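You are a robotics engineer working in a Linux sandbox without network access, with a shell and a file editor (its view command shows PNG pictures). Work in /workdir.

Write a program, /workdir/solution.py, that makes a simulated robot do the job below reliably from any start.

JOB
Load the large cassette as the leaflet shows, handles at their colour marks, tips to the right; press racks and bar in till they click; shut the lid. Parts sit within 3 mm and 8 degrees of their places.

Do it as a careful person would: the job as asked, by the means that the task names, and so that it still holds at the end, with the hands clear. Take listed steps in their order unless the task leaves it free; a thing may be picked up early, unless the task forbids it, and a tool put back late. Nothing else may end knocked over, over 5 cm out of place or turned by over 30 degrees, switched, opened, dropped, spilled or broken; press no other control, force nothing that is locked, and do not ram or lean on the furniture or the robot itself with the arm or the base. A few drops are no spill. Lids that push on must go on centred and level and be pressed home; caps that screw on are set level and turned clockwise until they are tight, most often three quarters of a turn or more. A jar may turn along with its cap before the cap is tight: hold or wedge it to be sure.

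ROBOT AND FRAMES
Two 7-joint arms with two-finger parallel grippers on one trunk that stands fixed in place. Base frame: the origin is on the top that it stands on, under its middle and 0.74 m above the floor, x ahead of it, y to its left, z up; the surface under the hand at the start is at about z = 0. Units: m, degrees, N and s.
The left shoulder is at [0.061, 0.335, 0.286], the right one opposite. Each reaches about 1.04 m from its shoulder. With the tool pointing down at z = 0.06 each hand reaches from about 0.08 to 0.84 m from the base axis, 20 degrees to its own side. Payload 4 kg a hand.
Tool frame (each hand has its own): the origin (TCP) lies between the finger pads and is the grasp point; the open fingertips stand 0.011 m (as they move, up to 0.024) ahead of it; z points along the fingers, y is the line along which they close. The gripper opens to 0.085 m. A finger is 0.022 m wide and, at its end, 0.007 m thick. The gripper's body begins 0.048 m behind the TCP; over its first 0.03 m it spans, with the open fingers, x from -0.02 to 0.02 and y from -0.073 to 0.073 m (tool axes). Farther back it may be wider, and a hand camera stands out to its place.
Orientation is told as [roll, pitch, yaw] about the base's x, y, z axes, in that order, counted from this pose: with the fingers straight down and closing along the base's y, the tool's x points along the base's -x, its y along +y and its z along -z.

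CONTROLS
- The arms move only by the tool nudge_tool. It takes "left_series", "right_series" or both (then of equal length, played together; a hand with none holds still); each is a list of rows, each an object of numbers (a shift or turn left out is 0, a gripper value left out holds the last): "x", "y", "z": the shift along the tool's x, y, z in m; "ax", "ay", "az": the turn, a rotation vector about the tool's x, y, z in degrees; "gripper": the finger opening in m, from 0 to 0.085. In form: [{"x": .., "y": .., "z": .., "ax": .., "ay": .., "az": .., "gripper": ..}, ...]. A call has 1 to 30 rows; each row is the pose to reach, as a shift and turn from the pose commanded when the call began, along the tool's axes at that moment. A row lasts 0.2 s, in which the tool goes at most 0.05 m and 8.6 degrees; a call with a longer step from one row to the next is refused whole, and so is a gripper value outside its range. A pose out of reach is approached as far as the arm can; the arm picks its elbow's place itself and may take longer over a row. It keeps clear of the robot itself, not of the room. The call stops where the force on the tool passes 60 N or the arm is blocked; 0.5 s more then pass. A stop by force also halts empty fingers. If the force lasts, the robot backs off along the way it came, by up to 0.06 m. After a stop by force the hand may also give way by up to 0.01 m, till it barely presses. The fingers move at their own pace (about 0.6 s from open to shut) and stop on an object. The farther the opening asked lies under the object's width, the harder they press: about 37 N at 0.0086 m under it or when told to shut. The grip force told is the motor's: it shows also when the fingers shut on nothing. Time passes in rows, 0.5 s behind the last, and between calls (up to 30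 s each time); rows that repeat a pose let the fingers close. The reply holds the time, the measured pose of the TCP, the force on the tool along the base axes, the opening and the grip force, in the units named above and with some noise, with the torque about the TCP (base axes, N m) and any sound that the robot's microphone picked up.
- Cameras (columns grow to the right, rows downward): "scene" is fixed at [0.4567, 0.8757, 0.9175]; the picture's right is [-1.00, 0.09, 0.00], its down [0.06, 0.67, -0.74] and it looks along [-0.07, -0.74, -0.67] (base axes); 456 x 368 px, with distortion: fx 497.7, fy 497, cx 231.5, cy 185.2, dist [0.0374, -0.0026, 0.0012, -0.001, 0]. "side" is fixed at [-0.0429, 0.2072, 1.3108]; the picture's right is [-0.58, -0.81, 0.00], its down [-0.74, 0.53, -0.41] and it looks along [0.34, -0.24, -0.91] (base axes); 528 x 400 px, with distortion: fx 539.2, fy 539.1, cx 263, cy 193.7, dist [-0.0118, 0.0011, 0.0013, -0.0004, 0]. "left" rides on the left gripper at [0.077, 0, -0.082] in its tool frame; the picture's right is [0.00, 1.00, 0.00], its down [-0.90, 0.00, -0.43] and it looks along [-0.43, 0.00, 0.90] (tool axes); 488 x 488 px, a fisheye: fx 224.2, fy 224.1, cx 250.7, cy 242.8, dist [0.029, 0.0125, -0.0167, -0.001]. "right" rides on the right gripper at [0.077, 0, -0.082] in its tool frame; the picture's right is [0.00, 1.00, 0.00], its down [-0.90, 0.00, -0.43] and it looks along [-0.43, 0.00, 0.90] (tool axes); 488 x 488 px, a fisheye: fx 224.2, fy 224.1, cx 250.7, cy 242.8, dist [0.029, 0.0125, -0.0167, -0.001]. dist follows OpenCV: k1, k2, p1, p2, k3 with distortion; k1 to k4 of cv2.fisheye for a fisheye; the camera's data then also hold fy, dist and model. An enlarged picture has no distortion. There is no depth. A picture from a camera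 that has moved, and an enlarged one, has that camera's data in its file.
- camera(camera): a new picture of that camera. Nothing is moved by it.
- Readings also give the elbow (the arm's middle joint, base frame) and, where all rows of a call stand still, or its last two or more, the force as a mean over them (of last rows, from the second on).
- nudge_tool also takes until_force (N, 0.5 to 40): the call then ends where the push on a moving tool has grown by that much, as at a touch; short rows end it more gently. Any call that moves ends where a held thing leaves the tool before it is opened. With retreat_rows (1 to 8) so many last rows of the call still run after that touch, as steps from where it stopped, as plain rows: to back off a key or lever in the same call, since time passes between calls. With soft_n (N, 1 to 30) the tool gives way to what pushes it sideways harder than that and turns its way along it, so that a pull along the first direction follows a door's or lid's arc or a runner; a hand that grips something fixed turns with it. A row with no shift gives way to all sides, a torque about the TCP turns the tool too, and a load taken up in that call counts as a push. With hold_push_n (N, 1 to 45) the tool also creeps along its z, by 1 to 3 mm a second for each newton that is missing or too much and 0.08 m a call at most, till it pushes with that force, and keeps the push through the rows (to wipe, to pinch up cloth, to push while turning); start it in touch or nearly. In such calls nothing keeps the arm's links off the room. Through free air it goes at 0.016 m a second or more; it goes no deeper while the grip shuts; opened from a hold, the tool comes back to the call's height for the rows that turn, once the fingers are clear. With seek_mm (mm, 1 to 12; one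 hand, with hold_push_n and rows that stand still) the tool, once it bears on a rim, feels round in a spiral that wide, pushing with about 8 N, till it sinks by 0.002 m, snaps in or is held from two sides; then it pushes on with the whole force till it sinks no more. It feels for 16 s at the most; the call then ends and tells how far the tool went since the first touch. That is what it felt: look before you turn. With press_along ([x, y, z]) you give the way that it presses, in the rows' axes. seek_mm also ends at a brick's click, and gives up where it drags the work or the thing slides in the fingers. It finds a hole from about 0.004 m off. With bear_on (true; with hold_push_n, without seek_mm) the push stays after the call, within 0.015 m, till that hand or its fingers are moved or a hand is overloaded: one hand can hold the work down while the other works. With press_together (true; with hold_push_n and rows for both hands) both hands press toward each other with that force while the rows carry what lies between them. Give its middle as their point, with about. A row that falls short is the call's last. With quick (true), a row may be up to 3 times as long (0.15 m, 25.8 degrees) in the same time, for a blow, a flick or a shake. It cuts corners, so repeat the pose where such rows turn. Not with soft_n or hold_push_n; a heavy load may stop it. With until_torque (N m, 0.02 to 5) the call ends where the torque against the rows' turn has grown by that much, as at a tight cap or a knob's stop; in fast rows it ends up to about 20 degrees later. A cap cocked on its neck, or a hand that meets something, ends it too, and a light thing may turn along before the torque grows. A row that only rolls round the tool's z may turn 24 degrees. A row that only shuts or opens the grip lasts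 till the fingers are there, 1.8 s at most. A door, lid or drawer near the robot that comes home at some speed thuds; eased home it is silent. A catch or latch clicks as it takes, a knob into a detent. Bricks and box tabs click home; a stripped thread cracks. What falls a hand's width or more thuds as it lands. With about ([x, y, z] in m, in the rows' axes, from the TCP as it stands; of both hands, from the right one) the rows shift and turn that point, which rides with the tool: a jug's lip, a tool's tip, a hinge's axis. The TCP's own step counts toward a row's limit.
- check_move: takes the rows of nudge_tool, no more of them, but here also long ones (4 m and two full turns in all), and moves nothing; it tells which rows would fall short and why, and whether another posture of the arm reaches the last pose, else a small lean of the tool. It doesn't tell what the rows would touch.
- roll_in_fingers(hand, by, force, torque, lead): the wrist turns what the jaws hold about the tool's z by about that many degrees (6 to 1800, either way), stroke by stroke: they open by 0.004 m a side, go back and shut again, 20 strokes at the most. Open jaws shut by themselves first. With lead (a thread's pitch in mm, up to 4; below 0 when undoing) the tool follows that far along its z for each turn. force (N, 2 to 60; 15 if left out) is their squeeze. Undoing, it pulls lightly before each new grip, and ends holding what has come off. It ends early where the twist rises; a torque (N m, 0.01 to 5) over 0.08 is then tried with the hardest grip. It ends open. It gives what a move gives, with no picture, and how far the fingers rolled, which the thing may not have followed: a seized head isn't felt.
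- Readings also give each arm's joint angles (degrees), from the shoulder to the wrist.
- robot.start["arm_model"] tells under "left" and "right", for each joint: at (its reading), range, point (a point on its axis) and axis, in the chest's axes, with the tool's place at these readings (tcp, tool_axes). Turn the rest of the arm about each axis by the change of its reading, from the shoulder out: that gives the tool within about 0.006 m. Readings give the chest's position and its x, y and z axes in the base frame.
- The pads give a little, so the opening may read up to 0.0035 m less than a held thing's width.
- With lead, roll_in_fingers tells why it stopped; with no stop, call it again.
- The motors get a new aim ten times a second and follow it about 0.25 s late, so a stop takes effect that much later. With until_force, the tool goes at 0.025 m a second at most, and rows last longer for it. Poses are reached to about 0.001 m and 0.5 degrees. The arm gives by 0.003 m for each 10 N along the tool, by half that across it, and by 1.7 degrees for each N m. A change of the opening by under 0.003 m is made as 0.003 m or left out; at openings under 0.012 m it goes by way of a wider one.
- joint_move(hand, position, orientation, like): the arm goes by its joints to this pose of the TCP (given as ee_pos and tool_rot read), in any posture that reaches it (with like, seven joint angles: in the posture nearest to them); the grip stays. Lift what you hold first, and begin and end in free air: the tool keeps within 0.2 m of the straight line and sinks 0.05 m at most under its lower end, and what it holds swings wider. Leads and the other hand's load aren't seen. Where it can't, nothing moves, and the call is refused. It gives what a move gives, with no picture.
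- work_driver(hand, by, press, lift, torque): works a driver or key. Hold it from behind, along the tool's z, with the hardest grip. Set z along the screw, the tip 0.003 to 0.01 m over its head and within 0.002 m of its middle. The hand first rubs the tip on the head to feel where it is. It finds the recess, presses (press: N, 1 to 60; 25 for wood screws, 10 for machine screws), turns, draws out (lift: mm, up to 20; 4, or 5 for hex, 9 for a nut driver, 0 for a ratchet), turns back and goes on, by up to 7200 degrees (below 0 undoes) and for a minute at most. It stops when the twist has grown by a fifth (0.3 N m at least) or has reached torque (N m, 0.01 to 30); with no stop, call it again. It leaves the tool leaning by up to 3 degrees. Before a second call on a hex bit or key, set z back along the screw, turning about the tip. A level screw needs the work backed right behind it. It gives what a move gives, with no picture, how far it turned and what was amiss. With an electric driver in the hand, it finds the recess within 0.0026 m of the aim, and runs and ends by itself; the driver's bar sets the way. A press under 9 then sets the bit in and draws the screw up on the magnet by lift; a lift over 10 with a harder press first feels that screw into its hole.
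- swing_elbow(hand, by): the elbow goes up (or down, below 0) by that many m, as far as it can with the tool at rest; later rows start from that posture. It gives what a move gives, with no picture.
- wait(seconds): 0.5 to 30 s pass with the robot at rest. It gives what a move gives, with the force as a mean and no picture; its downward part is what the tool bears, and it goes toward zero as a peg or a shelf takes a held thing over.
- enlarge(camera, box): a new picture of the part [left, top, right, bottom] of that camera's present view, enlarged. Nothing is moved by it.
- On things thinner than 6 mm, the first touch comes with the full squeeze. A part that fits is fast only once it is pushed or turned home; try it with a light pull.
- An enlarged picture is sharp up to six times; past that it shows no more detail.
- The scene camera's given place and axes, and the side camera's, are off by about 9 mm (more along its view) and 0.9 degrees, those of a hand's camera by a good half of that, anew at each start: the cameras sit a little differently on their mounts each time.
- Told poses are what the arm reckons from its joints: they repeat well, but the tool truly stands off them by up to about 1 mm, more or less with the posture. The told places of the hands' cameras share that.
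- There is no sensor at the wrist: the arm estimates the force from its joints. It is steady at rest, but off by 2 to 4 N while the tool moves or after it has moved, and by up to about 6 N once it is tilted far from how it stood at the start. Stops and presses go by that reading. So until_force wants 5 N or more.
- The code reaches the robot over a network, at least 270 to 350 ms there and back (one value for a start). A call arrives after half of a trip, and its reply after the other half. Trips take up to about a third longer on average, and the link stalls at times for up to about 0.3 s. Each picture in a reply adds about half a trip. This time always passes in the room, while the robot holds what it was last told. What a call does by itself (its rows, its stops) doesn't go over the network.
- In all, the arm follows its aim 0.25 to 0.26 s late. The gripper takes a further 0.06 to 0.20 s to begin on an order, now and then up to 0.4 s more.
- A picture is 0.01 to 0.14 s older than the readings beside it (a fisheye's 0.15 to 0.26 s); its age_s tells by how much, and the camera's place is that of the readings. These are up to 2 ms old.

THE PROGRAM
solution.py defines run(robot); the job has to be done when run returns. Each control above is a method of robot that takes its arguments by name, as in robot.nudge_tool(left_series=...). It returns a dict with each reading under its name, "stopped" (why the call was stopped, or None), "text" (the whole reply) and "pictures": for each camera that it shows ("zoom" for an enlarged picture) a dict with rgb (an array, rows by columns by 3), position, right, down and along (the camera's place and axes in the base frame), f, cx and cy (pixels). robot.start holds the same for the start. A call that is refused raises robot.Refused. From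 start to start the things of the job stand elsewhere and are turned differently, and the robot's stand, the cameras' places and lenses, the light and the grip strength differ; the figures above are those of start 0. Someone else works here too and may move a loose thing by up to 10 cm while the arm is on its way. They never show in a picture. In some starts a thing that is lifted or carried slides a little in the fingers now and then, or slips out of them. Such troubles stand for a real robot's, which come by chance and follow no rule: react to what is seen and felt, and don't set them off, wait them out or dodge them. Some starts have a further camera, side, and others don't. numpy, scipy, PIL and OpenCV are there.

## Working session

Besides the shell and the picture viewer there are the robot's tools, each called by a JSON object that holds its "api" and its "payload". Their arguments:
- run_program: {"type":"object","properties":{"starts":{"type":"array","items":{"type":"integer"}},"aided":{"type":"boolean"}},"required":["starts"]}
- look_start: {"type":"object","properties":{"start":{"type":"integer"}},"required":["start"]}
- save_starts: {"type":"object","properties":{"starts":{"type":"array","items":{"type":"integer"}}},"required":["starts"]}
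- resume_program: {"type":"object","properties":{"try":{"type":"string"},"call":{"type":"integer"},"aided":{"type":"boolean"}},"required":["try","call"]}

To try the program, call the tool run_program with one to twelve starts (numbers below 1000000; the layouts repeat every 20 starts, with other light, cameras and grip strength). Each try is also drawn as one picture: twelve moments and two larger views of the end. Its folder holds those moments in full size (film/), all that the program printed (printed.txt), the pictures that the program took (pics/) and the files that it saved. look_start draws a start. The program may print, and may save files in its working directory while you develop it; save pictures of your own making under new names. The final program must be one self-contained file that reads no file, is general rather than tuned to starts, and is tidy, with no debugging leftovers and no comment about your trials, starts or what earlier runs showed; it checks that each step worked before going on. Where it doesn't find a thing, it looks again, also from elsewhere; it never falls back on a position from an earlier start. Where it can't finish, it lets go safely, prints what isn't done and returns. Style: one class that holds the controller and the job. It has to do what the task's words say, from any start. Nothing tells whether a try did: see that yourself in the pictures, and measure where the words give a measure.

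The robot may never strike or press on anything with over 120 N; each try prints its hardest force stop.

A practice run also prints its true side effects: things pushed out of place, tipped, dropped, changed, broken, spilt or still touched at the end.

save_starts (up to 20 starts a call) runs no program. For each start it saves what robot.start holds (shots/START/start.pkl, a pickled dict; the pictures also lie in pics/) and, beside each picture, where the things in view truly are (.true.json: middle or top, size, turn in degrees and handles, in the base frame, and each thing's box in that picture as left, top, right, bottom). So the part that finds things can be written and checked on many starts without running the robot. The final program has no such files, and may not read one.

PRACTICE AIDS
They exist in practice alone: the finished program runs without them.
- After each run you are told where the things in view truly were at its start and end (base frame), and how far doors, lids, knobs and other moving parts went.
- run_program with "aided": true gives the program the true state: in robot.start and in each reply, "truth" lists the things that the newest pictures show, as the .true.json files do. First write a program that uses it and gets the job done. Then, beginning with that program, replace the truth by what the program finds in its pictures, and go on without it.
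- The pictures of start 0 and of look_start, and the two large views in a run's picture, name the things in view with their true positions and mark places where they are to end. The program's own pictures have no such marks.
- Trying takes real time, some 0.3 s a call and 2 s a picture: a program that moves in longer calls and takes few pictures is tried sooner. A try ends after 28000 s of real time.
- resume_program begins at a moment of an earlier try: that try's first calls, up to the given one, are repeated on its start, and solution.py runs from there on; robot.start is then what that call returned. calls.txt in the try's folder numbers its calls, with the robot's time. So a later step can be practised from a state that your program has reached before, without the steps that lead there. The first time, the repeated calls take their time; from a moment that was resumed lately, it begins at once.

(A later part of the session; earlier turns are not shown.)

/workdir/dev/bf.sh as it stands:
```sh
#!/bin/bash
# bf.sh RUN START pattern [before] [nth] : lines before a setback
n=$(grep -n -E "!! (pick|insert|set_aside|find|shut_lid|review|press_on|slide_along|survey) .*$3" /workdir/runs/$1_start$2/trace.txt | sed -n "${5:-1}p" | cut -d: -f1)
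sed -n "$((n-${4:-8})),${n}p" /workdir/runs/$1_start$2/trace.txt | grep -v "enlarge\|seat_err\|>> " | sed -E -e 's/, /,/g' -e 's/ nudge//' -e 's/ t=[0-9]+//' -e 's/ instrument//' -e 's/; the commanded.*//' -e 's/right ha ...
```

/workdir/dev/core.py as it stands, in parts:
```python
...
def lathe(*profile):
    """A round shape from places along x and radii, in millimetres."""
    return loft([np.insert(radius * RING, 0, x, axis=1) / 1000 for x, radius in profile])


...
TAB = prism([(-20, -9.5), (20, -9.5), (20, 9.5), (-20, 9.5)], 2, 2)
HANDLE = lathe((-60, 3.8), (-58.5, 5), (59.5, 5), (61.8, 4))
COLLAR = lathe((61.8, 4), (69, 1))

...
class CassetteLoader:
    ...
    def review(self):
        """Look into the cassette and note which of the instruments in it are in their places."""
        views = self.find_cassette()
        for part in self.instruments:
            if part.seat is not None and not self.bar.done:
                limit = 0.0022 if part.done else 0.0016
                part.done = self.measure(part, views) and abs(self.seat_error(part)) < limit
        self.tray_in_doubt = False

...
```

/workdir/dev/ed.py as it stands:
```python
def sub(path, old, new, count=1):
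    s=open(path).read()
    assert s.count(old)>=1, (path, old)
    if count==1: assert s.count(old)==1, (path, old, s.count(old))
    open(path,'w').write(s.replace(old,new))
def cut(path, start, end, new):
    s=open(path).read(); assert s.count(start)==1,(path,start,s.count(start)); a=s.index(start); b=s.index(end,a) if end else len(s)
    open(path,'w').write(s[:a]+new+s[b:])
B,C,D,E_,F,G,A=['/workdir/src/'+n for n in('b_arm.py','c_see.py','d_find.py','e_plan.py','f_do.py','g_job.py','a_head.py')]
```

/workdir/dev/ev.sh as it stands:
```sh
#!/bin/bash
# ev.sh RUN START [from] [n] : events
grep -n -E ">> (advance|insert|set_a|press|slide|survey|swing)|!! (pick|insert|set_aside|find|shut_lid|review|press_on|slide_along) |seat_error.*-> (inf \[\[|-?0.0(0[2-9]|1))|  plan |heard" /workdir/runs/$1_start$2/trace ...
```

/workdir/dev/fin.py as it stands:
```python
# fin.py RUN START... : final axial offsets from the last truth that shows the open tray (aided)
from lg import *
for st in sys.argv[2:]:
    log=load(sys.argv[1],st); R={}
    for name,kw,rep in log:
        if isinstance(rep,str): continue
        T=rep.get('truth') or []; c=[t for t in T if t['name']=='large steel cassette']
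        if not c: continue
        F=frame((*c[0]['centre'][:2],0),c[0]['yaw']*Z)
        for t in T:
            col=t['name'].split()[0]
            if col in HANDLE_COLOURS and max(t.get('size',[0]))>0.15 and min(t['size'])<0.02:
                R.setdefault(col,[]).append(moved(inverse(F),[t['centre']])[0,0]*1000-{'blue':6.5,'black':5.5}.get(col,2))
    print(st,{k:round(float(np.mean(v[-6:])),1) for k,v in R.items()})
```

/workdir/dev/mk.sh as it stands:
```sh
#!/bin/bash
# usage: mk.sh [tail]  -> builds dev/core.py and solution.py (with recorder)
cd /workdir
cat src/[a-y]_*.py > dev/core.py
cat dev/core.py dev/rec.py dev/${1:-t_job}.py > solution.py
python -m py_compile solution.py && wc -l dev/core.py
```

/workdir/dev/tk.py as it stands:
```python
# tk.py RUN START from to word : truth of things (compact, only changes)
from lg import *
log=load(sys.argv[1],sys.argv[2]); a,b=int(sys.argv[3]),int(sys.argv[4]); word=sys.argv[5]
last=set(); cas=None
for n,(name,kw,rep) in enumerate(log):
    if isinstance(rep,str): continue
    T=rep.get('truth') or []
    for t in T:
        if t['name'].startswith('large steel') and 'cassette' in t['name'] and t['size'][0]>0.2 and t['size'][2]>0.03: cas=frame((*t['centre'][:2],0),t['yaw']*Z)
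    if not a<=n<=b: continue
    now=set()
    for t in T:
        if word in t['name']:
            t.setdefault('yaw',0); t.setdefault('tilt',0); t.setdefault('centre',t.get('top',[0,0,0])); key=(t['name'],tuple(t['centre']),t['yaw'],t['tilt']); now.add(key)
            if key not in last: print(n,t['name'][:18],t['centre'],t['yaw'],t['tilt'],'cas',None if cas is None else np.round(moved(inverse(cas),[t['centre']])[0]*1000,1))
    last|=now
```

{"api": "run_program", "payload": {"starts": [38,120,123,124,126,128,131,132,139,130], "aided": true}}

```text
start 38: the program ran to its end; ended at 700 s after 397 calls; force stops 0; side effects: none; picture: runs/025_start38/film.png
truly, at the start (base frame, m): large steel cassette middle [0.383, -0.12, 0.018], turned -84.0 degrees; blue mirror middle [0.356, 0.142, 0.019], turned -55.0 degrees; yellow probe middle [0.406, 0.183, 0.019], turned -55.0 degrees; red scaler middle [0.275, 0.091, 0.019], turned -55.0 degrees; green plugger middle [0.38, 0.164, 0.019], turned -55.0 degrees; purple burnisher middle [0.301, 0.109, 0.019], turned -55.0 degrees; black spatula middle [0.329, 0.125, 0.019], turned -55.0 degrees; notched rack middle [0.354, -0.262, 0.009], turned -89.0 degrees; notched rack middle [0.155, -0.04, 0.006], turned 4.0 degrees; orange holding bar middle [0.312, -0.341, 0.005], turned -71.0 degrees; large cassette lid middle [0.51, -0.107, 0.125], turned to 112.0 degrees (shut 0.0, open 112.0); instrument rest middle [0.332, 0.148, 0.01], turned -55.0 degrees; leaflet middle [0.644, 0.122, 0.133], turned -97.0 degrees; red waste tray middle [0.28, 0.36, 0.014], turned -90.0 degrees; green trap lid middle [0.29, 0.55, 0.107], turned -90.0 degrees
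truly, at the end (base frame, m): large steel cassette middle [0.379, -0.12, 0.018], turned -85.0 degrees; blue mirror middle [0.442, -0.121, 0.019], turned -85.0 degrees; yellow probe middle [0.417, -0.119, 0.019], turned -85.0 degrees; red scaler middle [0.392, -0.121, 0.019], turned -85.0 degrees; green plugger middle [0.367, -0.122, 0.019], turned -85.0 degrees; purple burnisher middle [0.342, -0.126, 0.019], turned -85.0 degrees; black spatula middle [0.317, -0.129, 0.019], turned -85.0 degrees; notched rack middle [0.382, -0.157, 0.015], turned -85.0 degrees; notched rack middle [0.376, -0.083, 0.015], turned 95.0 degrees; orange holding bar middle [0.379, -0.12, 0.029], turned -85.0 degrees; green trap lid middle [0.29, 0.55, 0.107], turned -90.0 degrees; large cassette lid middle [0.377, -0.12, 0.037], turned to -0.0 degrees (shut 0.0, open 112.0); suction trap middle [0.29, 0.55, 0.049], turned -90.0 degrees; clogged strainer middle [0.26, 0.715, 0.04], turned -90.0 degrees; instrument rest middle [0.333, 0.149, 0.01], turned -55.0 degrees
truly, parts that move: large cassette lid turns from 0 (shut) to 112 (open) degrees: 112 at the start, -0 to 112 on the way, -0 at the end; ultraviolet cabinet door turns from 0 (shut) to 110 (open) degrees: 0 at the start, 0 to 0 on the way, 0 at the end; ultraviolet cabinet power switch turns from 0 (shut) to 50 (open) degrees: -0 at the start, -0 to -0 on the way, -0 at the end
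The cassette is loaded and shut.
t=699 picks=211111111

start 120: the program ran to its end; ended at 1050 s after 579 calls; force stops 0; side effects: none; picture: runs/025_start120/film.png
truly, at the start (base frame, m): large steel cassette middle [0.323, -0.176, 0.018], turned 4.0 degrees; blue mirror middle [0.37, 0.057, 0.019], turned -66.0 degrees; yellow probe middle [0.427, 0.087, 0.019], turned -66.0 degrees; red scaler middle [0.28, 0.022, 0.019], turned -66.0 degrees; green plugger middle [0.397, 0.074, 0.019], turned -66.0 degrees; purple burnisher middle [0.309, 0.035, 0.019], turned -66.0 degrees; black spatula middle [0.34, 0.045, 0.019], turned -66.0 degrees; notched rack middle [0.3, -0.308, 0.009], turned -90.0 degrees; notched rack middle [0.408, -0.374, 0.006], turned -90.0 degrees; orange holding bar middle [0.285, -0.437, 0.005], turned -87.0 degrees; leaflet middle [0.622, 0.156, 0.133], turned -79.0 degrees; large cassette lid middle [0.314, -0.049, 0.125], turned to 112.0 degrees (shut 0.0, open 112.0); instrument rest middle [0.347, 0.067, 0.01], turned -66.0 degrees; mouth prop middle [0.35, -0.7, 0.129], turned 110.0 degrees
truly, at the end (base frame, m): large steel cassette middle [0.324, -0.179, 0.018], turned 4.0 degrees; blue mirror middle [0.326, -0.117, 0.019], turned 4.0 degrees; yellow probe middle [0.322, -0.141, 0.019], turned 4.0 degrees; red scaler middle [0.325, -0.166, 0.019], turned 4.0 degrees; green plugger middle [0.326, -0.192, 0.019], turned 4.0 degrees; purple burnisher middle [0.329, -0.216, 0.019], turned 4.0 degrees; black spatula middle [0.332, -0.241, 0.019], turned 4.0 degrees; notched rack middle [0.287, -0.182, 0.015], turned 4.0 degrees; notched rack middle [0.36, -0.176, 0.015], turned 4.0 degrees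; orange holding bar middle [0.324, -0.179, 0.029], turned -176.0 degrees; large cassette lid middle [0.324, -0.182, 0.037], turned to -0.0 degrees (shut 0.0, open 112.0); green trap lid middle [0.29, 0.5, 0.107], turned -90.0 degrees; clogged strainer middle [0.26, 0.665, 0.04], turned -90.0 degrees; suction trap middle [0.29, 0.5, 0.049], turned -90.0 degrees; instrument rest middle [0.35, 0.068, 0.01], turned -66.0 degrees
truly, parts that move: large cassette lid turns from 0 (shut) to 112 (open) degrees: 112 at the start, -0 to 112 on the way, -0 at the end; ultraviolet cabinet door turns from 0 (shut) to 110 (open) degrees: 0 at the start, 0 to 0 on the way, 0 at the end
Setback: stopped in row 3 (right hand): the held thing left the tool; the commanded pose is now the measured one
Setback: stopped in row 8 (right hand): the held thing left the tool; the commanded pose is now the measured one
Setback: stopped in row 6 (right hand): the held thing left the tool; the commanded pose is now the measured one
Setback: stopped in row 3 (right hand): the held thing left the tool; the commanded pose is now the measured one
Setback: stopped in row 6 (right hand): the held thing left the tool; the commanded pose is now the measured one
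The cassette is loaded and shut.
t=1049 picks=412211141

start 123: the program ran to its end; ended at 895 s after 489 calls; force stops 0; side effects: none; picture: runs/025_start123/film.png
truly, at the start (base frame, m): large steel cassette middle [0.346, -0.418, 0.018], turned -6.0 degrees; blue mirror middle [0.361, -0.218, 0.019], turned -92.0 degrees; yellow probe middle [0.425, -0.216, 0.019], turned -92.0 degrees; red scaler middle [0.266, -0.21, 0.019], turned -92.0 degrees; green plugger middle [0.393, -0.215, 0.019], turned -92.0 degrees; purple burnisher middle [0.298, -0.211, 0.019], turned -92.0 degrees; black spatula middle [0.329, -0.216, 0.019], turned -92.0 degrees; notched rack middle [0.265, -0.582, 0.009], turned -101.0 degrees; notched rack middle [0.157, -0.648, 0.006], turned 100.0 degrees; orange holding bar middle [0.452, -0.609, 0.005], turned 142.0 degrees; red waste tray middle [0.28, 0.06, 0.014], turned -90.0 degrees; green trap lid middle [0.29, 0.25, 0.107], turned -90.0 degrees; instrument rest middle [0.345, -0.199, 0.01], turned -92.0 degrees; large cassette lid middle [0.359, -0.291, 0.125], turned to 112.0 degrees (shut 0.0, open 112.0); leaflet middle [0.608, -0.194, 0.133], turned -96.0 degrees; suction trap middle [0.29, 0.25, 0.049], turned -90.0 degrees
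truly, at the end (base frame, m): large steel cassette middle [0.346, -0.418, 0.018], turned -6.0 degrees; blue mirror middle [0.358, -0.357, 0.019], turned -6.0 degrees; yellow probe middle [0.351, -0.38, 0.019], turned -6.0 degrees; red scaler middle [0.349, -0.405, 0.019], turned -6.0 degrees; green plugger middle [0.346, -0.43, 0.019], turned -6.0 degrees; purple burnisher middle [0.345, -0.456, 0.019], turned -6.0 degrees; black spatula middle [0.345, -0.481, 0.019], turned -6.0 degrees; notched rack middle [0.383, -0.422, 0.015], turned 173.0 degrees; notched rack middle [0.309, -0.414, 0.015], turned -6.0 degrees; orange holding bar middle [0.346, -0.418, 0.029], turned -6.0 degrees; large cassette lid middle [0.346, -0.42, 0.037], turned to -0.0 degrees (shut 0.0, open 112.0); instrument rest middle [0.348, -0.199, 0.01], turned -92.0 degrees; clogged strainer middle [0.26, 0.415, 0.04], turned -90.0 degrees; leaflet middle [0.608, -0.194, 0.133], turned -96.0 degrees; green trap lid middle [0.29, 0.25, 0.107], turned -90.0 degrees
truly, parts that move: large cassette lid turns from 0 (shut) to 112 (open) degrees: 112 at the start, -0 to 112 on the way, -0 at the end; ultraviolet cabinet door turns from 0 (shut) to 110 (open) degrees: 0 at the start, 0 to 0 on the way, 0 at the end
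Setback: the fingers missed the second rack
The cassette is loaded and shut.
t=895 picks=132211111

start 124: the program ran to its end; ended at 829 s after 438 calls; force stops 0; side effects: none; picture: runs/025_start124/film.png
truly, at the start (base frame, m): large steel cassette middle [0.259, -0.565, 0.018], turned 5.0 degrees; blue mirror middle [0.352, -0.345, 0.019], turned -91.0 degrees; yellow probe middle [0.416, -0.341, 0.019], turned -91.0 degrees; red scaler middle [0.256, -0.34, 0.019], turned -91.0 degrees; green plugger middle [0.384, -0.341, 0.019], turned -91.0 degrees; purple burnisher middle [0.288, -0.34, 0.019], turned -91.0 degrees; black spatula middle [0.32, -0.344, 0.019], turned -91.0 degrees; notched rack middle [0.213, -0.705, 0.009], turned -92.0 degrees; notched rack middle [0.061, -0.702, 0.006], turned 152.0 degrees; orange holding bar middle [0.339, -0.795, 0.005], turned -102.0 degrees; large cassette lid middle [0.249, -0.438, 0.125], turned to 112.0 degrees (shut 0.0, open 112.0); leaflet middle [0.587, -0.261, 0.133], turned -85.0 degrees; leaflet middle [0.574, 0.22, 0.133], turned -90.0 degrees; green trap lid middle [0.24, 0.1, 0.107], turned -90.0 degrees; instrument rest middle [0.335, -0.327, 0.01], turned -91.0 degrees
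truly, at the end (base frame, m): large steel cassette middle [0.259, -0.573, 0.018], turned 5.0 degrees; blue mirror middle [0.259, -0.511, 0.019], turned 5.0 degrees; yellow probe middle [0.257, -0.535, 0.019], turned 5.0 degrees; red scaler middle [0.259, -0.561, 0.019], turned 5.0 degrees; green plugger middle [0.261, -0.585, 0.019], turned 5.0 degrees; purple burnisher middle [0.264, -0.61, 0.019], turned 5.0 degrees; black spatula middle [0.269, -0.635, 0.019], turned 5.0 degrees; notched rack middle [0.222, -0.576, 0.015], turned 5.0 degrees; notched rack middle [0.295, -0.57, 0.015], turned 5.0 degrees; orange holding bar middle [0.259, -0.573, 0.029], turned 5.0 degrees; large cassette lid middle [0.259, -0.576, 0.037], turned to -0.0 degrees (shut 0.0, open 112.0); instrument rest middle [0.337, -0.327, 0.01], turned -91.0 degrees
truly, parts that move: large cassette lid turns from 0 (shut) to 112 (open) degrees: 112 at the start, -0 to 112 on the way, -0 at the end; ultraviolet cabinet door turns from 0 (shut) to 110 (open) degrees: 0 at the start, 0 to 0 on the way, 0 at the end
Setback: the fingers missed the second rack
The cassette is loaded and shut.
t=829 picks=131111111

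start 126: the program ran to its end; ended at 729 s after 416 calls; force stops 0; side effects: none; picture: runs/025_start126/film.png
truly, at the start (base frame, m): large steel cassette middle [0.349, -0.199, 0.018], turned -170.0 degrees; blue mirror middle [0.261, 0.013, 0.019], turned -92.0 degrees; yellow probe middle [0.326, 0.015, 0.019], turned -92.0 degrees; red scaler middle [0.166, 0.021, 0.019], turned -92.0 degrees; green plugger middle [0.294, 0.016, 0.019], turned -92.0 degrees; purple burnisher middle [0.198, 0.02, 0.019], turned -92.0 degrees; black spatula middle [0.23, 0.015, 0.019], turned -92.0 degrees; notched rack middle [0.283, -0.532, 0.006], turned 112.0 degrees; notched rack middle [0.281, -0.367, 0.009], turned -116.0 degrees; orange holding bar middle [0.182, -0.444, 0.005], turned 82.0 degrees; large cassette lid middle [0.373, -0.324, 0.125], turned to 112.0 degrees (shut 0.0, open 112.0); instrument rest middle [0.245, 0.032, 0.01], turned -92.0 degrees; leaflet middle [0.651, 0.093, 0.133], turned -94.0 degrees; red waste tray middle [0.28, 0.26, 0.014], turned -90.0 degrees; mouth prop middle [0.35, -0.75, 0.129], turned 110.0 degrees; ultraviolet cabinet door middle [0.433, -0.824, 0.237], turned to 0.0 degrees (shut 0.0, open 110.0)
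truly, at the end (base frame, m): large steel cassette middle [0.348, -0.197, 0.018], turned -169.0 degrees; blue mirror middle [0.354, -0.259, 0.019], turned -169.0 degrees; yellow probe middle [0.354, -0.234, 0.019], turned -169.0 degrees; red scaler middle [0.349, -0.21, 0.019], turned -169.0 degrees; green plugger middle [0.345, -0.185, 0.019], turned -169.0 degrees; purple burnisher middle [0.339, -0.16, 0.019], turned -169.0 degrees; black spatula middle [0.333, -0.136, 0.019], turned -169.0 degrees; notched rack middle [0.384, -0.19, 0.015], turned 11.0 degrees; notched rack middle [0.312, -0.204, 0.015], turned 11.0 degrees; orange holding bar middle [0.348, -0.197, 0.029], turned -169.0 degrees; large cassette lid middle [0.348, -0.195, 0.037], turned to -0.0 degrees (shut 0.0, open 112.0); green trap lid middle [0.29, 0.45, 0.107], turned -90.0 degrees; instrument rest middle [0.246, 0.032, 0.01], turned -92.0 degrees; suction trap middle [0.29, 0.45, 0.049], turned -90.0 degrees
truly, parts that move: large cassette lid turns from 0 (shut) to 112 (open) degrees: 112 at the start, -0 to 112 on the way, -0 at the end; ultraviolet cabinet door turns from 0 (shut) to 110 (open) degrees: 0 at the start, 0 to 0 on the way, 0 at the end
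The cassette is loaded and shut.
t=729 picks=131111111

start 128: the program ran to its end; ended at 930 s after 535 calls; force stops 0; side effects: none; picture: runs/025_start128/film.png
truly, at the start (base frame, m): large steel cassette middle [0.185, -0.12, 0.018], turned 7.0 degrees; blue mirror middle [0.255, 0.086, 0.019], turned -86.0 degrees; yellow probe middle [0.318, 0.095, 0.019], turned -86.0 degrees; red scaler middle [0.158, 0.083, 0.019], turned -86.0 degrees; green plugger middle [0.286, 0.093, 0.019], turned -86.0 degrees; purple burnisher middle [0.19, 0.085, 0.019], turned -86.0 degrees; black spatula middle [0.223, 0.084, 0.019], turned -86.0 degrees; notched rack middle [0.306, -0.251, 0.009], turned -84.0 degrees; notched rack middle [0.368, -0.092, 0.006], turned 144.0 degrees; orange holding bar middle [0.275, -0.332, 0.005], turned -105.0 degrees; leaflet middle [0.611, 0.194, 0.133], turned -104.0 degrees; large cassette lid middle [0.17, 0.007, 0.125], turned to 112.0 degrees (shut 0.0, open 112.0); instrument rest middle [0.236, 0.103, 0.01], turned -86.0 degrees; red waste tray middle [0.28, 0.36, 0.014], turned -90.0 degrees
truly, at the end (base frame, m): large steel cassette middle [0.185, -0.121, 0.018], turned 6.0 degrees; blue mirror middle [0.185, -0.058, 0.019], turned 6.0 degrees; yellow probe middle [0.183, -0.084, 0.019], turned 6.0 degrees; red scaler middle [0.187, -0.109, 0.019], turned 6.0 degrees; green plugger middle [0.189, -0.134, 0.019], turned 6.0 degrees; purple burnisher middle [0.191, -0.158, 0.019], turned 6.0 degrees; black spatula middle [0.195, -0.183, 0.019], turned 6.0 degrees; notched rack middle [0.222, -0.118, 0.015], turned 5.0 degrees; notched rack middle [0.148, -0.125, 0.015], turned -174.0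 degrees; orange holding bar middle [0.185, -0.121, 0.029], turned 5.0 degrees; large cassette lid middle [0.185, -0.124, 0.037], turned to -0.0 degrees (shut 0.0, open 112.0); green trap lid middle [0.29, 0.55, 0.107], turned -90.0 degrees; suction trap middle [0.29, 0.55, 0.049], turned -90.0 degrees; clogged strainer middle [0.26, 0.715, 0.04], turned -90.0 degrees; instrument rest middle [0.24, 0.103, 0.01], turned -86.0 degrees
truly, parts that move: large cassette lid turns from 0 (shut) to 112 (open) degrees: 112 at the start, -0 to 112 on the way, -0 at the end; ultraviolet cabinet door turns from 0 (shut) to 110 (open) degrees: 0 at the start, 0 to 0 on the way, 0 at the end; ultraviolet cabinet power switch turns from 0 (shut) to 50 (open) degrees: -0 at the start, -0 to -0 on the way, -0 at the end
Setback: the second rack is no longer where it was
The cassette is loaded and shut.
t=930 picks=131212221

start 131: the program ran to its end; ended at 803 s after 449 calls; force stops 0; side effects: none; picture: runs/025_start131/film.png
truly, at the start (base frame, m): large steel cassette middle [0.256, -0.097, 0.018], turned 177.0 degrees; blue mirror middle [0.291, 0.108, 0.019], turned -94.0 degrees; yellow probe middle [0.355, 0.108, 0.019], turned -94.0 degrees; red scaler middle [0.196, 0.119, 0.019], turned -94.0 degrees; green plugger middle [0.324, 0.11, 0.019], turned -94.0 degrees; purple burnisher middle [0.228, 0.116, 0.019], turned -94.0 degrees; black spatula middle [0.259, 0.111, 0.019], turned -94.0 degrees; notched rack middle [0.421, -0.108, 0.006], turned 4.0 degrees; notched rack middle [0.344, -0.274, 0.006], turned 84.0 degrees; orange holding bar middle [0.205, -0.35, 0.005], turned -114.0 degrees; large cassette lid middle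 [0.249, -0.224, 0.125], turned to 112.0 degrees (shut 0.0, open 112.0); leaflet middle [0.608, 0.157, 0.133], turned -75.0 degrees; instrument rest middle [0.276, 0.127, 0.01], turned -94.0 degrees; red waste tray middle [0.28, 0.36, 0.014], turned -90.0 degrees
truly, at the end (base frame, m): large steel cassette middle [0.256, -0.096, 0.018], turned 177.0 degrees; blue mirror middle [0.247, -0.158, 0.019], turned 177.0 degrees; yellow probe middle [0.253, -0.134, 0.019], turned 177.0 degrees; red scaler middle [0.254, -0.109, 0.019], turned 177.0 degrees; green plugger middle [0.256, -0.084, 0.019], turned 177.0 degrees; purple burnisher middle [0.256, -0.059, 0.019], turned 178.0 degrees; black spatula middle [0.255, -0.033, 0.019], turned 177.0 degrees; notched rack middle [0.219, -0.094, 0.015], turned 177.0 degrees; notched rack middle [0.293, -0.098, 0.015], turned -3.0 degrees; orange holding bar middle [0.256, -0.096, 0.029], turned -3.0 degrees; green trap lid middle [0.29, 0.55, 0.107], turned -90.0 degrees; large cassette lid middle [0.256, -0.094, 0.037], turned to -0.0 degrees (shut 0.0, open 112.0); instrument rest middle [0.277, 0.127, 0.01], turned -94.0 degrees; suction trap middle [0.29, 0.55, 0.049], turned -90.0 degrees; clogged strainer middle [0.26, 0.715, 0.04], turned -90.0 degrees
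truly, parts that move: large cassette lid turns from 0 (shut) to 112 (open) degrees: 112 at the start, -0 to 112 on the way, -0 at the end; ultraviolet cabinet door turns from 0 (shut) to 110 (open) degrees: 0 at the start, 0 to 0 on the way, 0 at the end; ultraviolet cabinet power switch turns from 0 (shut) to 50 (open) degrees: -0 at the start, -0 to -0 on the way, -0 at the end
Setback: the fingers missed the first rack
The cassette is loaded and shut.
t=802 picks=321111111

start 132: the program ran to its end; ended at 792 s after 438 calls; force stops 0; side effects: none; picture: runs/025_start132/film.png
truly, at the start (base frame, m): large steel cassette middle [0.268, -0.11, 0.018], turned 8.0 degrees; blue mirror middle [0.325, 0.129, 0.019], turned -70.0 degrees; yellow probe middle [0.384, 0.155, 0.019], turned -70.0 degrees; red scaler middle [0.233, 0.101, 0.019], turned -70.0 degrees; green plugger middle [0.353, 0.144, 0.019], turned -70.0 degrees; purple burnisher middle [0.263, 0.112, 0.019], turned -70.0 degrees; black spatula middle [0.294, 0.119, 0.019], turned -70.0 degrees; notched rack middle [0.37, -0.243, 0.009], turned -86.0 degrees; notched rack middle [0.334, -0.33, 0.006], turned 121.0 degrees; orange holding bar middle [0.292, -0.432, 0.005], turned -68.0 degrees; large cassette lid middle [0.251, 0.016, 0.125], turned to 112.0 degrees (shut 0.0, open 112.0); leaflet middle [0.646, 0.12, 0.133], turned -95.0 degrees; instrument rest middle [0.303, 0.141, 0.01], turned -70.0 degrees; red waste tray middle [0.28, 0.36, 0.014], turned -90.0 degrees
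truly, at the end (base frame, m): large steel cassette middle [0.271, -0.118, 0.018], turned 8.0 degrees; blue mirror middle [0.268, -0.055, 0.019], turned 8.0 degrees; yellow probe middle [0.268, -0.08, 0.019], turned 8.0 degrees; red scaler middle [0.272, -0.105, 0.019], turned 8.0 degrees; green plugger middle [0.275, -0.13, 0.019], turned 8.0 degrees; purple burnisher middle [0.28, -0.154, 0.019], turned 8.0 degrees; black spatula middle [0.285, -0.179, 0.019], turned 8.0 degrees; notched rack middle [0.308, -0.112, 0.015], turned 9.0 degrees; notched rack middle [0.235, -0.123, 0.015], turned -172.0 degrees; orange holding bar middle [0.271, -0.118, 0.029], turned 9.0 degrees; green trap lid middle [0.29, 0.55, 0.107], turned -90.0 degrees; large cassette lid middle [0.272, -0.12, 0.037], turned to -0.0 degrees (shut 0.0, open 112.0); suction trap middle [0.29, 0.55, 0.049], turned -90.0 degrees; clogged strainer middle [0.26, 0.715, 0.04], turned -90.0 degrees
truly, parts that move: large cassette lid turns from 0 (shut) to 112 (open) degrees: 112 at the start, -0 to 112 on the way, -0 at the end; ultraviolet cabinet door turns from 0 (shut) to 110 (open) degrees: 0 at the start, 0 to 0 on the way, 0 at the end; ultraviolet cabinet power switch turns from 0 (shut) to 50 (open) degrees: -0 at the start, -0 to -0 on the way, -0 at the end
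Setback: stopped in row 6 (right hand): the held thing left the tool; the commanded pose is now the measured one
The cassette is loaded and shut.
t=792 picks=131111121

start 139: the program ran to its end; ended at 844 s after 486 calls; force stops 0; side effects: none; picture: runs/025_start139/film.png
truly, at the start (base frame, m): large steel cassette middle [0.322, -0.311, 0.018], turned -88.0 degrees; blue mirror middle [0.216, -0.056, 0.019], turned -70.0 degrees; yellow probe middle [0.274, -0.03, 0.019], turned -70.0 degrees; red scaler middle [0.124, -0.084, 0.019], turned -70.0 degrees; green plugger middle [0.244, -0.041, 0.019], turned -70.0 degrees; purple burnisher middle [0.154, -0.073, 0.019], turned -70.0 degrees; black spatula middle [0.185, -0.066, 0.019], turned -70.0 degrees; notched rack middle [0.382, -0.514, 0.006], turned 67.0 degrees; notched rack middle [0.152, -0.583, 0.006], turned -77.0 degrees; orange holding bar middle [0.172, -0.485, 0.005], turned -113.0 degrees; leaflet middle [0.613, -0.086, 0.133], turned -85.0 degrees; mouth prop middle [0.35, -0.85, 0.129], turned 110.0 degrees; ultraviolet cabinet door middle [0.432, -0.924, 0.237], turned to 0.0 degrees (shut 0.0, open 110.0); large cassette lid middle [0.45, -0.307, 0.125], turned to 112.0 degrees (shut 0.0, open 112.0); instrument rest middle [0.194, -0.044, 0.01], turned -70.0 degrees; red waste tray middle [0.28, 0.16, 0.014], turned -90.0 degrees
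truly, at the end (base frame, m): large steel cassette middle [0.321, -0.311, 0.018], turned -88.0 degrees; blue mirror middle [0.384, -0.315, 0.019], turned -88.0 degrees; yellow probe middle [0.359, -0.312, 0.019], turned -88.0 degrees; red scaler middle [0.334, -0.312, 0.019], turned -88.0 degrees; green plugger middle [0.308, -0.314, 0.019], turned -88.0 degrees; purple burnisher middle [0.284, -0.314, 0.019], turned -88.0 degrees; black spatula middle [0.258, -0.318, 0.019], turned -88.0 degrees; notched rack middle [0.319, -0.274, 0.015], turned 92.0 degrees; notched rack middle [0.322, -0.348, 0.015], turned 92.0 degrees; orange holding bar middle [0.321, -0.311, 0.029], turned -88.0 degrees; large cassette lid middle [0.318, -0.311, 0.037], turned to -0.0 degrees (shut 0.0, open 112.0); green trap lid middle [0.29, 0.35, 0.107], turned -90.0 degrees; instrument rest middle [0.195, -0.044, 0.01], turned -70.0 degrees; clogged strainer middle [0.26, 0.515, 0.04], turned -90.0 degrees; suction trap middle [0.29, 0.35, 0.049], turned -90.0 degrees
truly, parts that move: ultraviolet cabinet door turns from 0 (shut) to 110 (open) degrees: 0 at the start, 0 to 0 on the way, 0 at the end; large cassette lid turns from 0 (shut) to 112 (open) degrees: 112 at the start, -0 to 112 on the way, -0 at the end
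The cassette is loaded and shut.
t=843 picks=321111111

start 130: the program ran to its end; ended at 781 s after 446 calls; force stops 0; side effects: none; picture: runs/025_start130/film.png
truly, at the start (base frame, m): large steel cassette middle [0.417, -0.083, 0.018], turned 88.0 degrees; blue mirror middle [0.334, 0.18, 0.019], turned -76.0 degrees; yellow probe middle [0.395, 0.2, 0.019], turned -76.0 degrees; red scaler middle [0.24, 0.161, 0.019], turned -76.0 degrees; green plugger middle [0.364, 0.192, 0.019], turned -76.0 degrees; purple burnisher middle [0.271, 0.169, 0.019], turned -76.0 degrees; black spatula middle [0.303, 0.173, 0.019], turned -76.0 degrees; notched rack middle [0.201, -0.212, 0.006], turned -97.0 degrees; notched rack middle [0.37, -0.284, 0.009], turned -96.0 degrees; orange holding bar middle [0.44, -0.348, 0.005], turned 91.0 degrees; large cassette lid middle [0.29, -0.078, 0.125], turned to 112.0 degrees (shut 0.0, open 112.0); leaflet middle [0.66, 0.256, 0.133], turned -90.0 degrees; instrument rest middle [0.314, 0.194, 0.01], turned -76.0 degrees; red waste tray middle [0.28, 0.41, 0.014], turned -90.0 degrees; green trap lid middle [0.29, 0.6, 0.107], turned -90.0 degrees
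truly, at the end (base frame, m): large steel cassette middle [0.417, -0.081, 0.018], turned 89.0 degrees; blue mirror middle [0.355, -0.073, 0.019], turned 89.0 degrees; yellow probe middle [0.38, -0.078, 0.019], turned 89.0 degrees; red scaler middle [0.405, -0.079, 0.019], turned 89.0 degrees; green plugger middle [0.43, -0.08, 0.019], turned 89.0 degrees; purple burnisher middle [0.455, -0.08, 0.019], turned 89.0 degrees; black spatula middle [0.48, -0.078, 0.019], turned 89.0 degrees; notched rack middle [0.417, -0.118, 0.015], turned 89.0 degrees; notched rack middle [0.418, -0.044, 0.015], turned -92.0 degrees; orange holding bar middle [0.417, -0.081, 0.029], turned 89.0 degrees; large cassette lid middle [0.42, -0.081, 0.037], turned to -0.0 degrees (shut 0.0, open 112.0); green trap lid middle [0.29, 0.6, 0.107], turned -90.0 degrees; suction trap middle [0.29, 0.6, 0.049], turned -90.0 degrees; clogged strainer middle [0.26, 0.765, 0.04], turned -90.0 degrees; red waste tray middle [0.28, 0.41, 0.014], turned -90.0 degrees; instrument rest middle [0.316, 0.194, 0.01], turned -76.0 degrees
truly, parts that move: large cassette lid turns from 0 (shut) to 112 (open) degrees: 112 at the start, -0 to 112 on the way, -0 at the end; ultraviolet cabinet door turns from 0 (shut) to 110 (open) degrees: 0 at the start, 0 to 0 on the way, 0 at the end; ultraviolet cabinet power switch turns from 0 (shut) to 50 (open) degrees: -0 at the start, -0 to -0 on the way, -0 at the end
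Setback: stopped in row 7 (right hand): the held thing left the tool; the commanded pose is now the measured one
The cassette is loaded and shut.
t=780 picks=211211112
```

```bash
cd /workdir/dev; python fin.py 025 38 120 123 124 126 128 131 132 139 130; grep -c leant ../runs/025*/trace.txt | grep -v ":0"; for s in 123 124 131; do echo == $s; ./bf.sh 025 $s "fingers missed" 14 | cut -c1-190; done
```

```text
38 {'blue': -0.0, 'yellow': 0.3, 'red': 0.1, 'green': -1.1, 'purple': 0.8, 'black': -1.9}
120 {'blue': -0.2, 'yellow': -1.3, 'red': -0.1, 'green': -0.9, 'purple': 0.4, 'black': -1.8}
123 {'blue': -0.9, 'yellow': -1.0, 'red': -0.4, 'green': -0.7, 'purple': 1.0, 'black': 0.1}
124 {'blue': -1.1, 'yellow': -0.7, 'red': -1.0, 'green': -1.1, 'purple': -0.2, 'black': -0.9}
126 {'blue': -0.6, 'yellow': -0.8, 'red': -0.5, 'green': -1.3, 'purple': -0.2, 'black': -2.4}
128 {'blue': 0.1, 'yellow': -0.1, 'red': 1.2, 'green': 0.6, 'purple': 0.1, 'black': -2.0}
131 {'blue': -0.8, 'yellow': -1.0, 'red': -0.7, 'green': -1.4, 'purple': -0.1, 'black': -1.2}
132 {'blue': -0.7, 'yellow': 0.3, 'red': 0.8, 'green': 0.3, 'purple': 1.9, 'black': -0.1}
139 {'blue': -0.3, 'yellow': 0.3, 'red': -0.5, 'green': 0.5, 'purple': -0.3, 'black': -0.7}
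130 {'blue': 0.4, 'yellow': 0.4, 'red': -0.2, 'green': -0.8, 'purple': -0.3, 'black': -1.4}
== 123
 measure second rack P(0.1575 -0.6486 0.0060 y-169.9 p0.0 r-90.0) -> True ov=0.92/1.00
#75 [0.1579,-0.6604,0.1432] [0.2,-0.1,89.9] F [1.2,1.3,1.1] g 0.0168 q [-32,25,55,120,-28,48,14] 
#76 swing [0.158,-0.6599,0.1434] [0.2,0.0,89.9] F [1.3,-0.9,1.8] g 0.0168 q [-48,20,33,120,-15,44,0] oor: row 1
 measure second rack P(0.1573 -0.6485 0.0060 y-169.8 p0.0 r-90.0) -> True ov=0.92/1.00
 plan second rack P(0.1573 -0.6485 0.0060 y-169.8 p0.0 r-90.0) -> plan c=1.2 seat=None roll=-23.0 g=P(-0.0000 -0.0240 0.0147 y135.0 p90.0 r135.0) 
#79 [0.1593,-0.6631,0.0908] [-0.2,0.1,100.3] F [-0.2,0.4,0.8] g 0.0168 q [-54,26,26,123,-20,34,15] 
#80 [0.1595,-0.663,0.091] [-0.3,0.2,100.2] F [-0.3,0.3,0.8] g 0.0179 q [-54,26,26,123,-21,34,15] 
#83 [0.1606,-0.6631,0.0592] [0.0,-0.3,100.4] F [1.9,0.7,0.4] g 0.0179 q [-57,31,23,124,-24,29,18] 
#84 [0.16,-0.6624,0.0305] [0.2,0.3,99.8] F [0.3,-0.2,-1.0] g 0.0179 q [-60,35,19,126,-28,23,20] 
#85 [0.16,-0.6624,0.0306] [0.2,0.3,99.8] F [0.3,-0.2,-0.9] g 0.0081 q [-60,35,19,126,-28,23,20] 
 !! pick the fingers missed the second rack
== 124
 measure second rack P(0.0612 -0.7024 0.0060 y62.2 p0.0 r90.0) -> True ov=0.92/1.00
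#74 [0.1703,-0.7525,0.1421] [0.0,0.0,29.7] F [0.5,-0.2,0.4] g 0.0168 q [-60,29,23,103,-14,51,-61] 
 measure second rack P(0.0610 -0.7023 0.0060 y62.2 p-0.0 r90.0) -> True ov=0.92/1.00
 plan second rack P(0.0610 -0.7023 0.0060 y62.2 p-0.0 r90.0) -> plan c=0.0 seat=None roll=18.0 g=P(-0.0000 0.0217 0.0187 y-90.0 p80.0 r-180.0) 
#77 [0.1265,-0.7337,0.1133] [4.4,-2.9,94.2] F [0.4,-0.8,0.9] g 0.0168 q [-72,30,8,107,0,47,-6] 
#78 [0.0871,-0.7152,0.0866] [0.3,-10.0,152.4] F [1.8,-0.1,1.3] g 0.0168 q [-84,33,-6,110,16,44,39] 
#79 [0.0872,-0.7151,0.0866] [0.3,-10.0,152.3] F [1.9,-0.2,1.3] g 0.0176 q [-84,33,-6,110,16,44,39] 
#82 [0.0806,-0.7137,0.057] [-0.2,-9.8,152.5] F [0.1,0.6,1.0] g 0.0176 q [-84,36,-5,112,16,40,39] 
#83 [0.0777,-0.7102,0.0275] [0.1,-10.3,152.0] F [0.0,-1.0,1.3] g 0.0176 q [-83,40,-3,113,18,35,37] 
#84 [0.0776,-0.7103,0.0277] [0.1,-10.3,152.0] F [0.0,-0.9,1.3] g 0.0076 q [-83,40,-3,113,18,35,37] 
 !! pick the fingers missed the second rack
== 131
 measure first rack P(0.3441 -0.2734 0.0060 y174.7 p0.0 r-90.0) -> True ov=0.91/1.00
#38 [0.3217,-0.4002,0.1428] [-0.3,-0.2,-150.2] F [0.6,0.7,1.5] g 0.0853 q [-8,11,8,131,-3,39,48] 
 measure first rack P(0.3438 -0.2735 0.0060 y174.7 p0.0 r-90.0) -> True ov=0.91/1.00
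 plan first rack P(0.3438 -0.2735 0.0060 y174.7 p0.0 r-90.0) -> plan c=3.9 seat=None roll=-18.0 g=P(-0.0250 -0.0217 0.0187 y90.0 p80.0 r180.0) 
#41 [0.3191,-0.3732,0.1417] [-4.7,-3.7,137.5] F [0.7,1.4,0.3] g 0.0853 q [2,10,21,133,-15,40,-12] 
#42 [0.3656,-0.3045,0.0862] [-0.1,-9.5,84.9] F [0.6,1.8,1.2] g 0.0853 q [11,23,21,132,-35,32,-56] 
#43 [0.3655,-0.3047,0.0864] [-0.1,-9.6,84.9] F [0.6,1.9,1.1] g 0.0185 q [11,23,20,132,-35,32,-56] 
#46 [0.3673,-0.3007,0.0568] [0.0,-10.1,84.8] F [0.6,1.0,2.3] g 0.0185 q [7,28,15,133,-42,26,-49] 
#47 [0.3669,-0.2953,0.0274] [-0.1,-10.1,84.9] F [0.7,0.3,2.1] g 0.0185 q [2,33,8,134,-49,20,-43] 
#48 [0.367,-0.2952,0.0277] [-0.1,-10.1,84.4] F [0.5,1.7,1.4] g 0.0088 q [2,33,8,134,-50,20,-43] 
 !! pick the fingers missed the first rack
```

```bash
cd /workdir/dev; ./ev.sh 025 123 200 40; echo; ./ev.sh 025 128 200 60
```

```text
218: plan c=9 seat=None roll=0 g=P(.005 .000 .020 y180 p-10 r180) 
230:>> set_aside []
240:>> advance [black P(.440 .070 .005 y-90 p0 r0)]
259: plan c=2 seat -.015 y0 r0 roll=0 g=P(-.039 .000 .022 y-0 p-10 r180) 
270:>> insert []
292:>> advance [blue P(.362 -.198 .019 y87 p0 r-0)]
309: plan c=3 seat -.015 y0 r14 roll=0 g=P(.000 -.007 .019 y176 p-9 r158) 
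321:>> insert []
347:>> advance [yellow P(.427 -.201 .019 y87 p0 r0)]
362: plan c=3 seat -.015 y0 r7 roll=0 g=P(.010 -.005 .019 y177 p-9 r165) 
374:>> insert []
401:>> advance [red P(.268 -.194 .019 y87 p0 r0)]
414: plan c=4 seat -.015 y0 r14 roll=0 g=P(-.003 -.007 .019 y172 p-18 r157) 
427:>> insert []
458:>> advance [green P(.395 -.199 .019 y87 p0 r0)]
470: plan c=1 seat -.015 y0 r0 roll=0 g=P(.005 -.007 .019 y176 p-9 r158) 
482:>> insert []
513:>> advance [purple P(.300 -.195 .019 y87 p-0 r-0)]
522: plan c=8 seat=None roll=0 g=P(.005 .000 .020 y180 p-10 r180) 
533:>> set_aside []
544:>> advance [purple P(.440 .035 .005 y-90 p0 r0)]
553: plan c=0 seat -.015 y0 r0 roll=0 g=P(.009 .000 .022 y-0 p-10 r180) 
565:>> insert []
596:>> advance [holding bar P(.451 -.610 .008 y51 p-2 r-0)]
606: plan c=0 seat .000 y-90 r0 roll=0 g=P(.004 .000 .022 y180 p10 r180) 
618:>> insert []
634:#451 heard: snap
649:>> swing_lid []
661:>> press_on [~]
670:#483 heard: click

200:>> advance [black P(.220 .101 .019 y94 p-0 r0)]
218: plan c=7 seat -.015 y0 r-14 roll=0 g=P(.000 .005 .019 y-177 p-9 r-165) 
230:>> insert []
252:>> advance [blue P(.253 .105 .019 y94 p0 r-0)]
269: plan c=21 seat=None roll=0 g=P(.005 .000 .020 y180 p-10 r180) 
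281:>> set_aside []
292:>> advance [blue P(.405 .105 .005 y90 p0 r0)]
308: plan c=10 seat -.015 y0 r14 roll=0 g=P(-.035 .000 .022 y-0 p-20 r180) 
319:>> insert []
342:>> advance [yellow P(.318 .110 .019 y94 p0 r0)]
358: plan c=2 seat -.015 y0 r0 roll=0 g=P(.004 .000 .020 y-0 p-10 r180) 
370:>> insert []
400:>> advance [yellow P(.167 -.084 .019 y5 p-0 r-0)]
411:>> slide_along [yellow P(.167 -.084 .019 y5 p-0 r0)]
437:>> advance [red P(.159 .098 .019 y93 p-0 r0)]
449: plan c=8 seat=None roll=0 g=P(.005 .000 .020 y180 p-10 r180) 
461:>> set_aside []
471:>> advance [red P(.405 .105 .005 y-90 p0 r0)]
484: plan c=0 seat -.015 y0 r0 roll=0 g=P(.009 .000 .022 y-0 p-10 r180) 
497:>> insert []
523:>> advance [green P(.287 .107 .019 y94 p0 r-0)]
536: plan c=3 seat -.015 y0 r14 roll=0 g=P(.014 .005 .019 y-2 p-9 r165) 
548:>> insert []
581:>> advance [purple P(.191 .100 .019 y94 p0 r0)]
590: plan c=9 seat=None roll=0 g=P(.005 .000 .020 y180 p-10 r180) 
602:>> set_aside []
614:>> advance [purple P(.405 .105 .005 y90 p0 r0)]
624: plan c=1 seat -.015 y0 r0 roll=0 g=P(.013 .000 .022 y-0 p-20 r180) 
635:>> insert []
665:>> advance [holding bar P(.275 -.330 .008 y165 p-1 r0)]
675: plan c=5 seat .000 y-90 r0 roll=0 g=P(.016 .000 .022 y180 p-20 r180) 
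686:>> insert []
698:#497 heard: snap
713:>> swing_lid []
726:>> press_on [~]
734:#529 heard: click
```

```bash
cd /workdir/dev; cat fin.py; cat > t39.py <<'EOF'
import re,glob,subprocess,ast,collections,numpy as np
D=collections.defaultdict(list)
for run in ('020','021','025'):
    sts=[f.split('start')[1] for f in glob.glob(f'/workdir/runs/{run}_start*') if not (run=='021' and f.endswith('start38'))]
    out=subprocess.run(['python','fin.py',run]+sts,capture_output=True,text=True).stdout
    for l in out.splitlines():
        st,d=l.split(' ',1); d=ast.literal_eval(d)
        tr=open(f'/workdir/runs/{run}_start{st}/trace.txt').read()
        for c,t in d.items():
            m=[float(x) for x in re.findall(r'seat_error %s instrument P\(.*?\) -> (-?0\.\d+)'%c,tr)]
            D[c].append((t,m[-1]*1000,np.mean(m[-3:])*1000,m[0]*1000))
for c,v in D.items():
    v=np.array(v); print(c,len(v),'true %.2f±%.2f'%(v[:,0].mean(),v[:,0].std()),'meas %.2f±%.2f'%(v[:,1].mean(),v[:,1].std()),'meas-true %.2f±%.2f'%((v[:,1]-v[:,0]).mean(),(v[:,1]-v[:,0]).std()),'avg3-true %.2f±%.2f'%((v[:,2]-v[:,0]).mean(),(v[:,2]-v[:,0]).std()), 'range',v[:,0].min(),v[:,0].max())
EOF
python t39.py; python tk.py 025 123 76 95 "notched rack" | cut -c1-100
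```

```text
# fin.py RUN START... : final axial offsets from the last truth that shows the open tray (aided)
from lg import *
for st in sys.argv[2:]:
    log=load(sys.argv[1],st); R={}
    for name,kw,rep in log:
        if isinstance(rep,str): continue
        T=rep.get('truth') or []; c=[t for t in T if t['name']=='large steel cassette']
        if not c: continue
        F=frame((*c[0]['centre'][:2],0),c[0]['yaw']*Z)
        for t in T:
            col=t['name'].split()[0]
            if col in HANDLE_COLOURS and max(t.get('size',[0]))>0.15 and min(t['size'])<0.02:
                R.setdefault(col,[]).append(moved(inverse(F),[t['centre']])[0,0]*1000-{'blue':6.5,'black':5.5}.get(col,2))
    print(st,{k:round(float(np.mean(v[-6:])),1) for k,v in R.items()})
blue 25 true -0.29±0.78 meas -0.02±0.76 meas-true 0.27±0.51 avg3-true 0.28±0.46 range -1.7 1.1
yellow 25 true -0.32±0.77 meas -0.14±0.71 meas-true 0.17±0.40 avg3-true 0.27±0.43 range -1.7 1.1
red 25 true -0.16±0.80 meas 0.12±0.74 meas-true 0.28±0.54 avg3-true 0.30±0.49 range -1.9 1.3
green 25 true -0.51±0.86 meas -0.36±0.61 meas-true 0.15±0.55 avg3-true 0.14±0.55 range -2.2 1.4
purple 25 true 0.12±0.91 meas 0.18±0.64 meas-true 0.05±0.48 avg3-true 0.14±0.56 range -1.7 1.9
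black 25 true -0.86±0.83 meas -0.42±0.72 meas-true 0.43±0.62 avg3-true 0.48±0.62 range -2.4 0.9
76 notched rack [0.383, -0.421, 0.015] 174.0 0 cas [36.2 -0.2 15. ]
76 notched rack [0.157, -0.648, 0.006] 100.0 90 cas [-164.8 -249.6    6. ]
83 notched rack [0.177, -0.596, 0.006] -131.0 90 cas [-150.4 -195.8    6. ]
84 notched rack [0.192, -0.554, 0.006] 97.0 90 cas [-139.8 -152.5    6. ]
```

```bash
cd /workdir/dev; cat > e.py <<'EOF'
from ed import *
sub(A, '''HANDLE = lathe((-60, 3.8), (-58.5, 5), (59.5, 5), (61.8, 4))
COLLAR = lathe((61.8, 4), (69, 1))''', '''HANDLE = lathe((-60, 3.8), (-58.5, 5), (60, 5), (62.2, 4))
COLLAR = lathe((62.2, 4), (69, 1))''')
sub(G, 'limit = 0.0022 if part.done else 0.0016', 'limit = 0.002 if part.done else 0.0015') if 'limit = 0.0022' in open(G).read() else sub(F, 'limit = 0.0022 if part.done else 0.0016', 'limit = 0.002 if part.done else 0.0015')
EOF
python e.py && ./mk.sh; ./ev.sh 025 120 0 70
```

```text
1678 dev/core.py
7:>> survey []
47:>> advance [first rack P(.406 -.374 .008 y-179 p0 r0)]
56: plan c=0 seat=None roll=18 g=P(-.000 .021 .018 y-90 p80 r-180) 
67:>> set_aside []
70: !! set_aside stopped in row 3 (right hand): the held thing left the tool; the commanded pose is now the measured one
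80:>> advance [first rack P(.460 -.316 .010 y-179 p0 r0)]
90: plan c=0 seat=None roll=-18 g=P(-.000 -.021 .018 y90 p80 r180) 
101:>> set_aside []
112:>> advance [first rack P(.580 -.455 .008 y180 p0 r0)]
121: plan c=0 seat .037 y90 r0 roll=0 g=P(.000 .000 .022 y180 p0 r180) 
134:>> insert []
136: !! insert stopped in row 8 (right hand): the held thing left the tool; the commanded pose is now the measured one
147:>> advance [first rack P(.451 -.290 .010 y130 p0 r0)]
157: plan c=0 seat .037 y-90 r0 roll=0 g=P(.000 .000 .022 y-0 p0 r180) 
171:>> insert []
185:#142 heard: snap
197:>> advance [second rack P(.298 -.307 .008 y-179 p-2 r1)]
206: plan c=2 seat -.037 y-90 r0 roll=0 g=P(.020 .000 .023 y180 p-10 r180) 
217:>> insert []
233:#183 heard: snap
245:>> advance [black P(.332 .060 .019 y113 p-1 r0)]
264: plan c=6 seat -.015 y0 r-14 roll=0 g=P(.000 .005 .019 y2 p9 r165) 
273: !! pick stopped in row 6 (right hand): the held thing left the tool; the commanded pose is now the measured one
283:>> advance [black P(.338 .073 .010 y-66 p0 r0)]
301: plan c=3 seat -.015 y0 r-14 roll=0 g=P(.005 .007 .019 y-176 p-9 r-158) 
314:>> insert []
336:>> advance [blue P(.363 .074 .019 y113 p0 r-0)]
353: plan c=11 seat=None roll=0 g=P(.010 .000 .019 y180 p0 r180) 
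366:>> set_aside []
377:>> advance [blue P(.160 .070 .005 y120 p0 r0)]
394: plan c=4 seat -.015 y0 r14 roll=0 g=P(-.039 .000 .022 y-0 p-10 r180) 
405:>> insert []
407: !! insert stopped in row 3 (right hand): the held thing left the tool; the commanded pose is now the measured one
418:>> advance [blue P(.159 .055 .010 y119 p0 r0)]
434: plan c=6 seat -.015 y0 r14 roll=0 g=P(-.039 .000 .022 y-0 p-10 r180) 
443: !! pick stopped in row 6 (right hand): the held thing left the tool; the commanded pose is now the measured one
455:>> advance [blue P(.151 .074 .010 y113 p0 r0)]
470: plan c=12 seat -.015 y0 r14 roll=0 g=P(-.039 .000 .022 y-0 p-10 r180) 
481:>> insert []
504:>> advance [yellow P(.422 .100 .019 y113 p0 r0)]
519: plan c=1 seat -.015 y0 r0 roll=0 g=P(.013 .000 .021 y-0 p-20 r180) 
531:>> insert []
555:>> advance [red P(.276 .037 .019 y113 p0 r0)]
569: plan c=5 seat -.015 y0 r7 roll=0 g=P(.000 .002 .018 y180 p0 r-173) 
582:>> insert []
608:>> advance [green P(.394 .088 .019 y114 p0 r-0)]
620: plan c=2 seat -.015 y0 r0 roll=0 g=P(.014 .000 .020 y180 p10 r180) 
634:>> insert []
662:>> advance [purple P(.306 .049 .019 y114 p-0 r-0)]
672: plan c=9 seat=None roll=0 g=P(.010 .002 .018 y180 p0 r-173) 
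685:>> set_aside []
695:>> advance [purple P(.160 .140 .005 y15 p0 r0)]
705: plan c=0 seat -.015 y0 r0 roll=0 g=P(.009 .000 .022 y-0 p-10 r180) 
717:>> insert []
747:>> advance [holding bar P(.283 -.437 .008 y-177 p-2 r-0)]
757: plan c=1 seat .000 y90 r0 roll=0 g=P(-.008 .000 .022 y180 p-20 r180) 
769:>> insert []
782:#541 heard: snap
798:>> swing_lid []
810:>> press_on [~]
818:#573 heard: click
```

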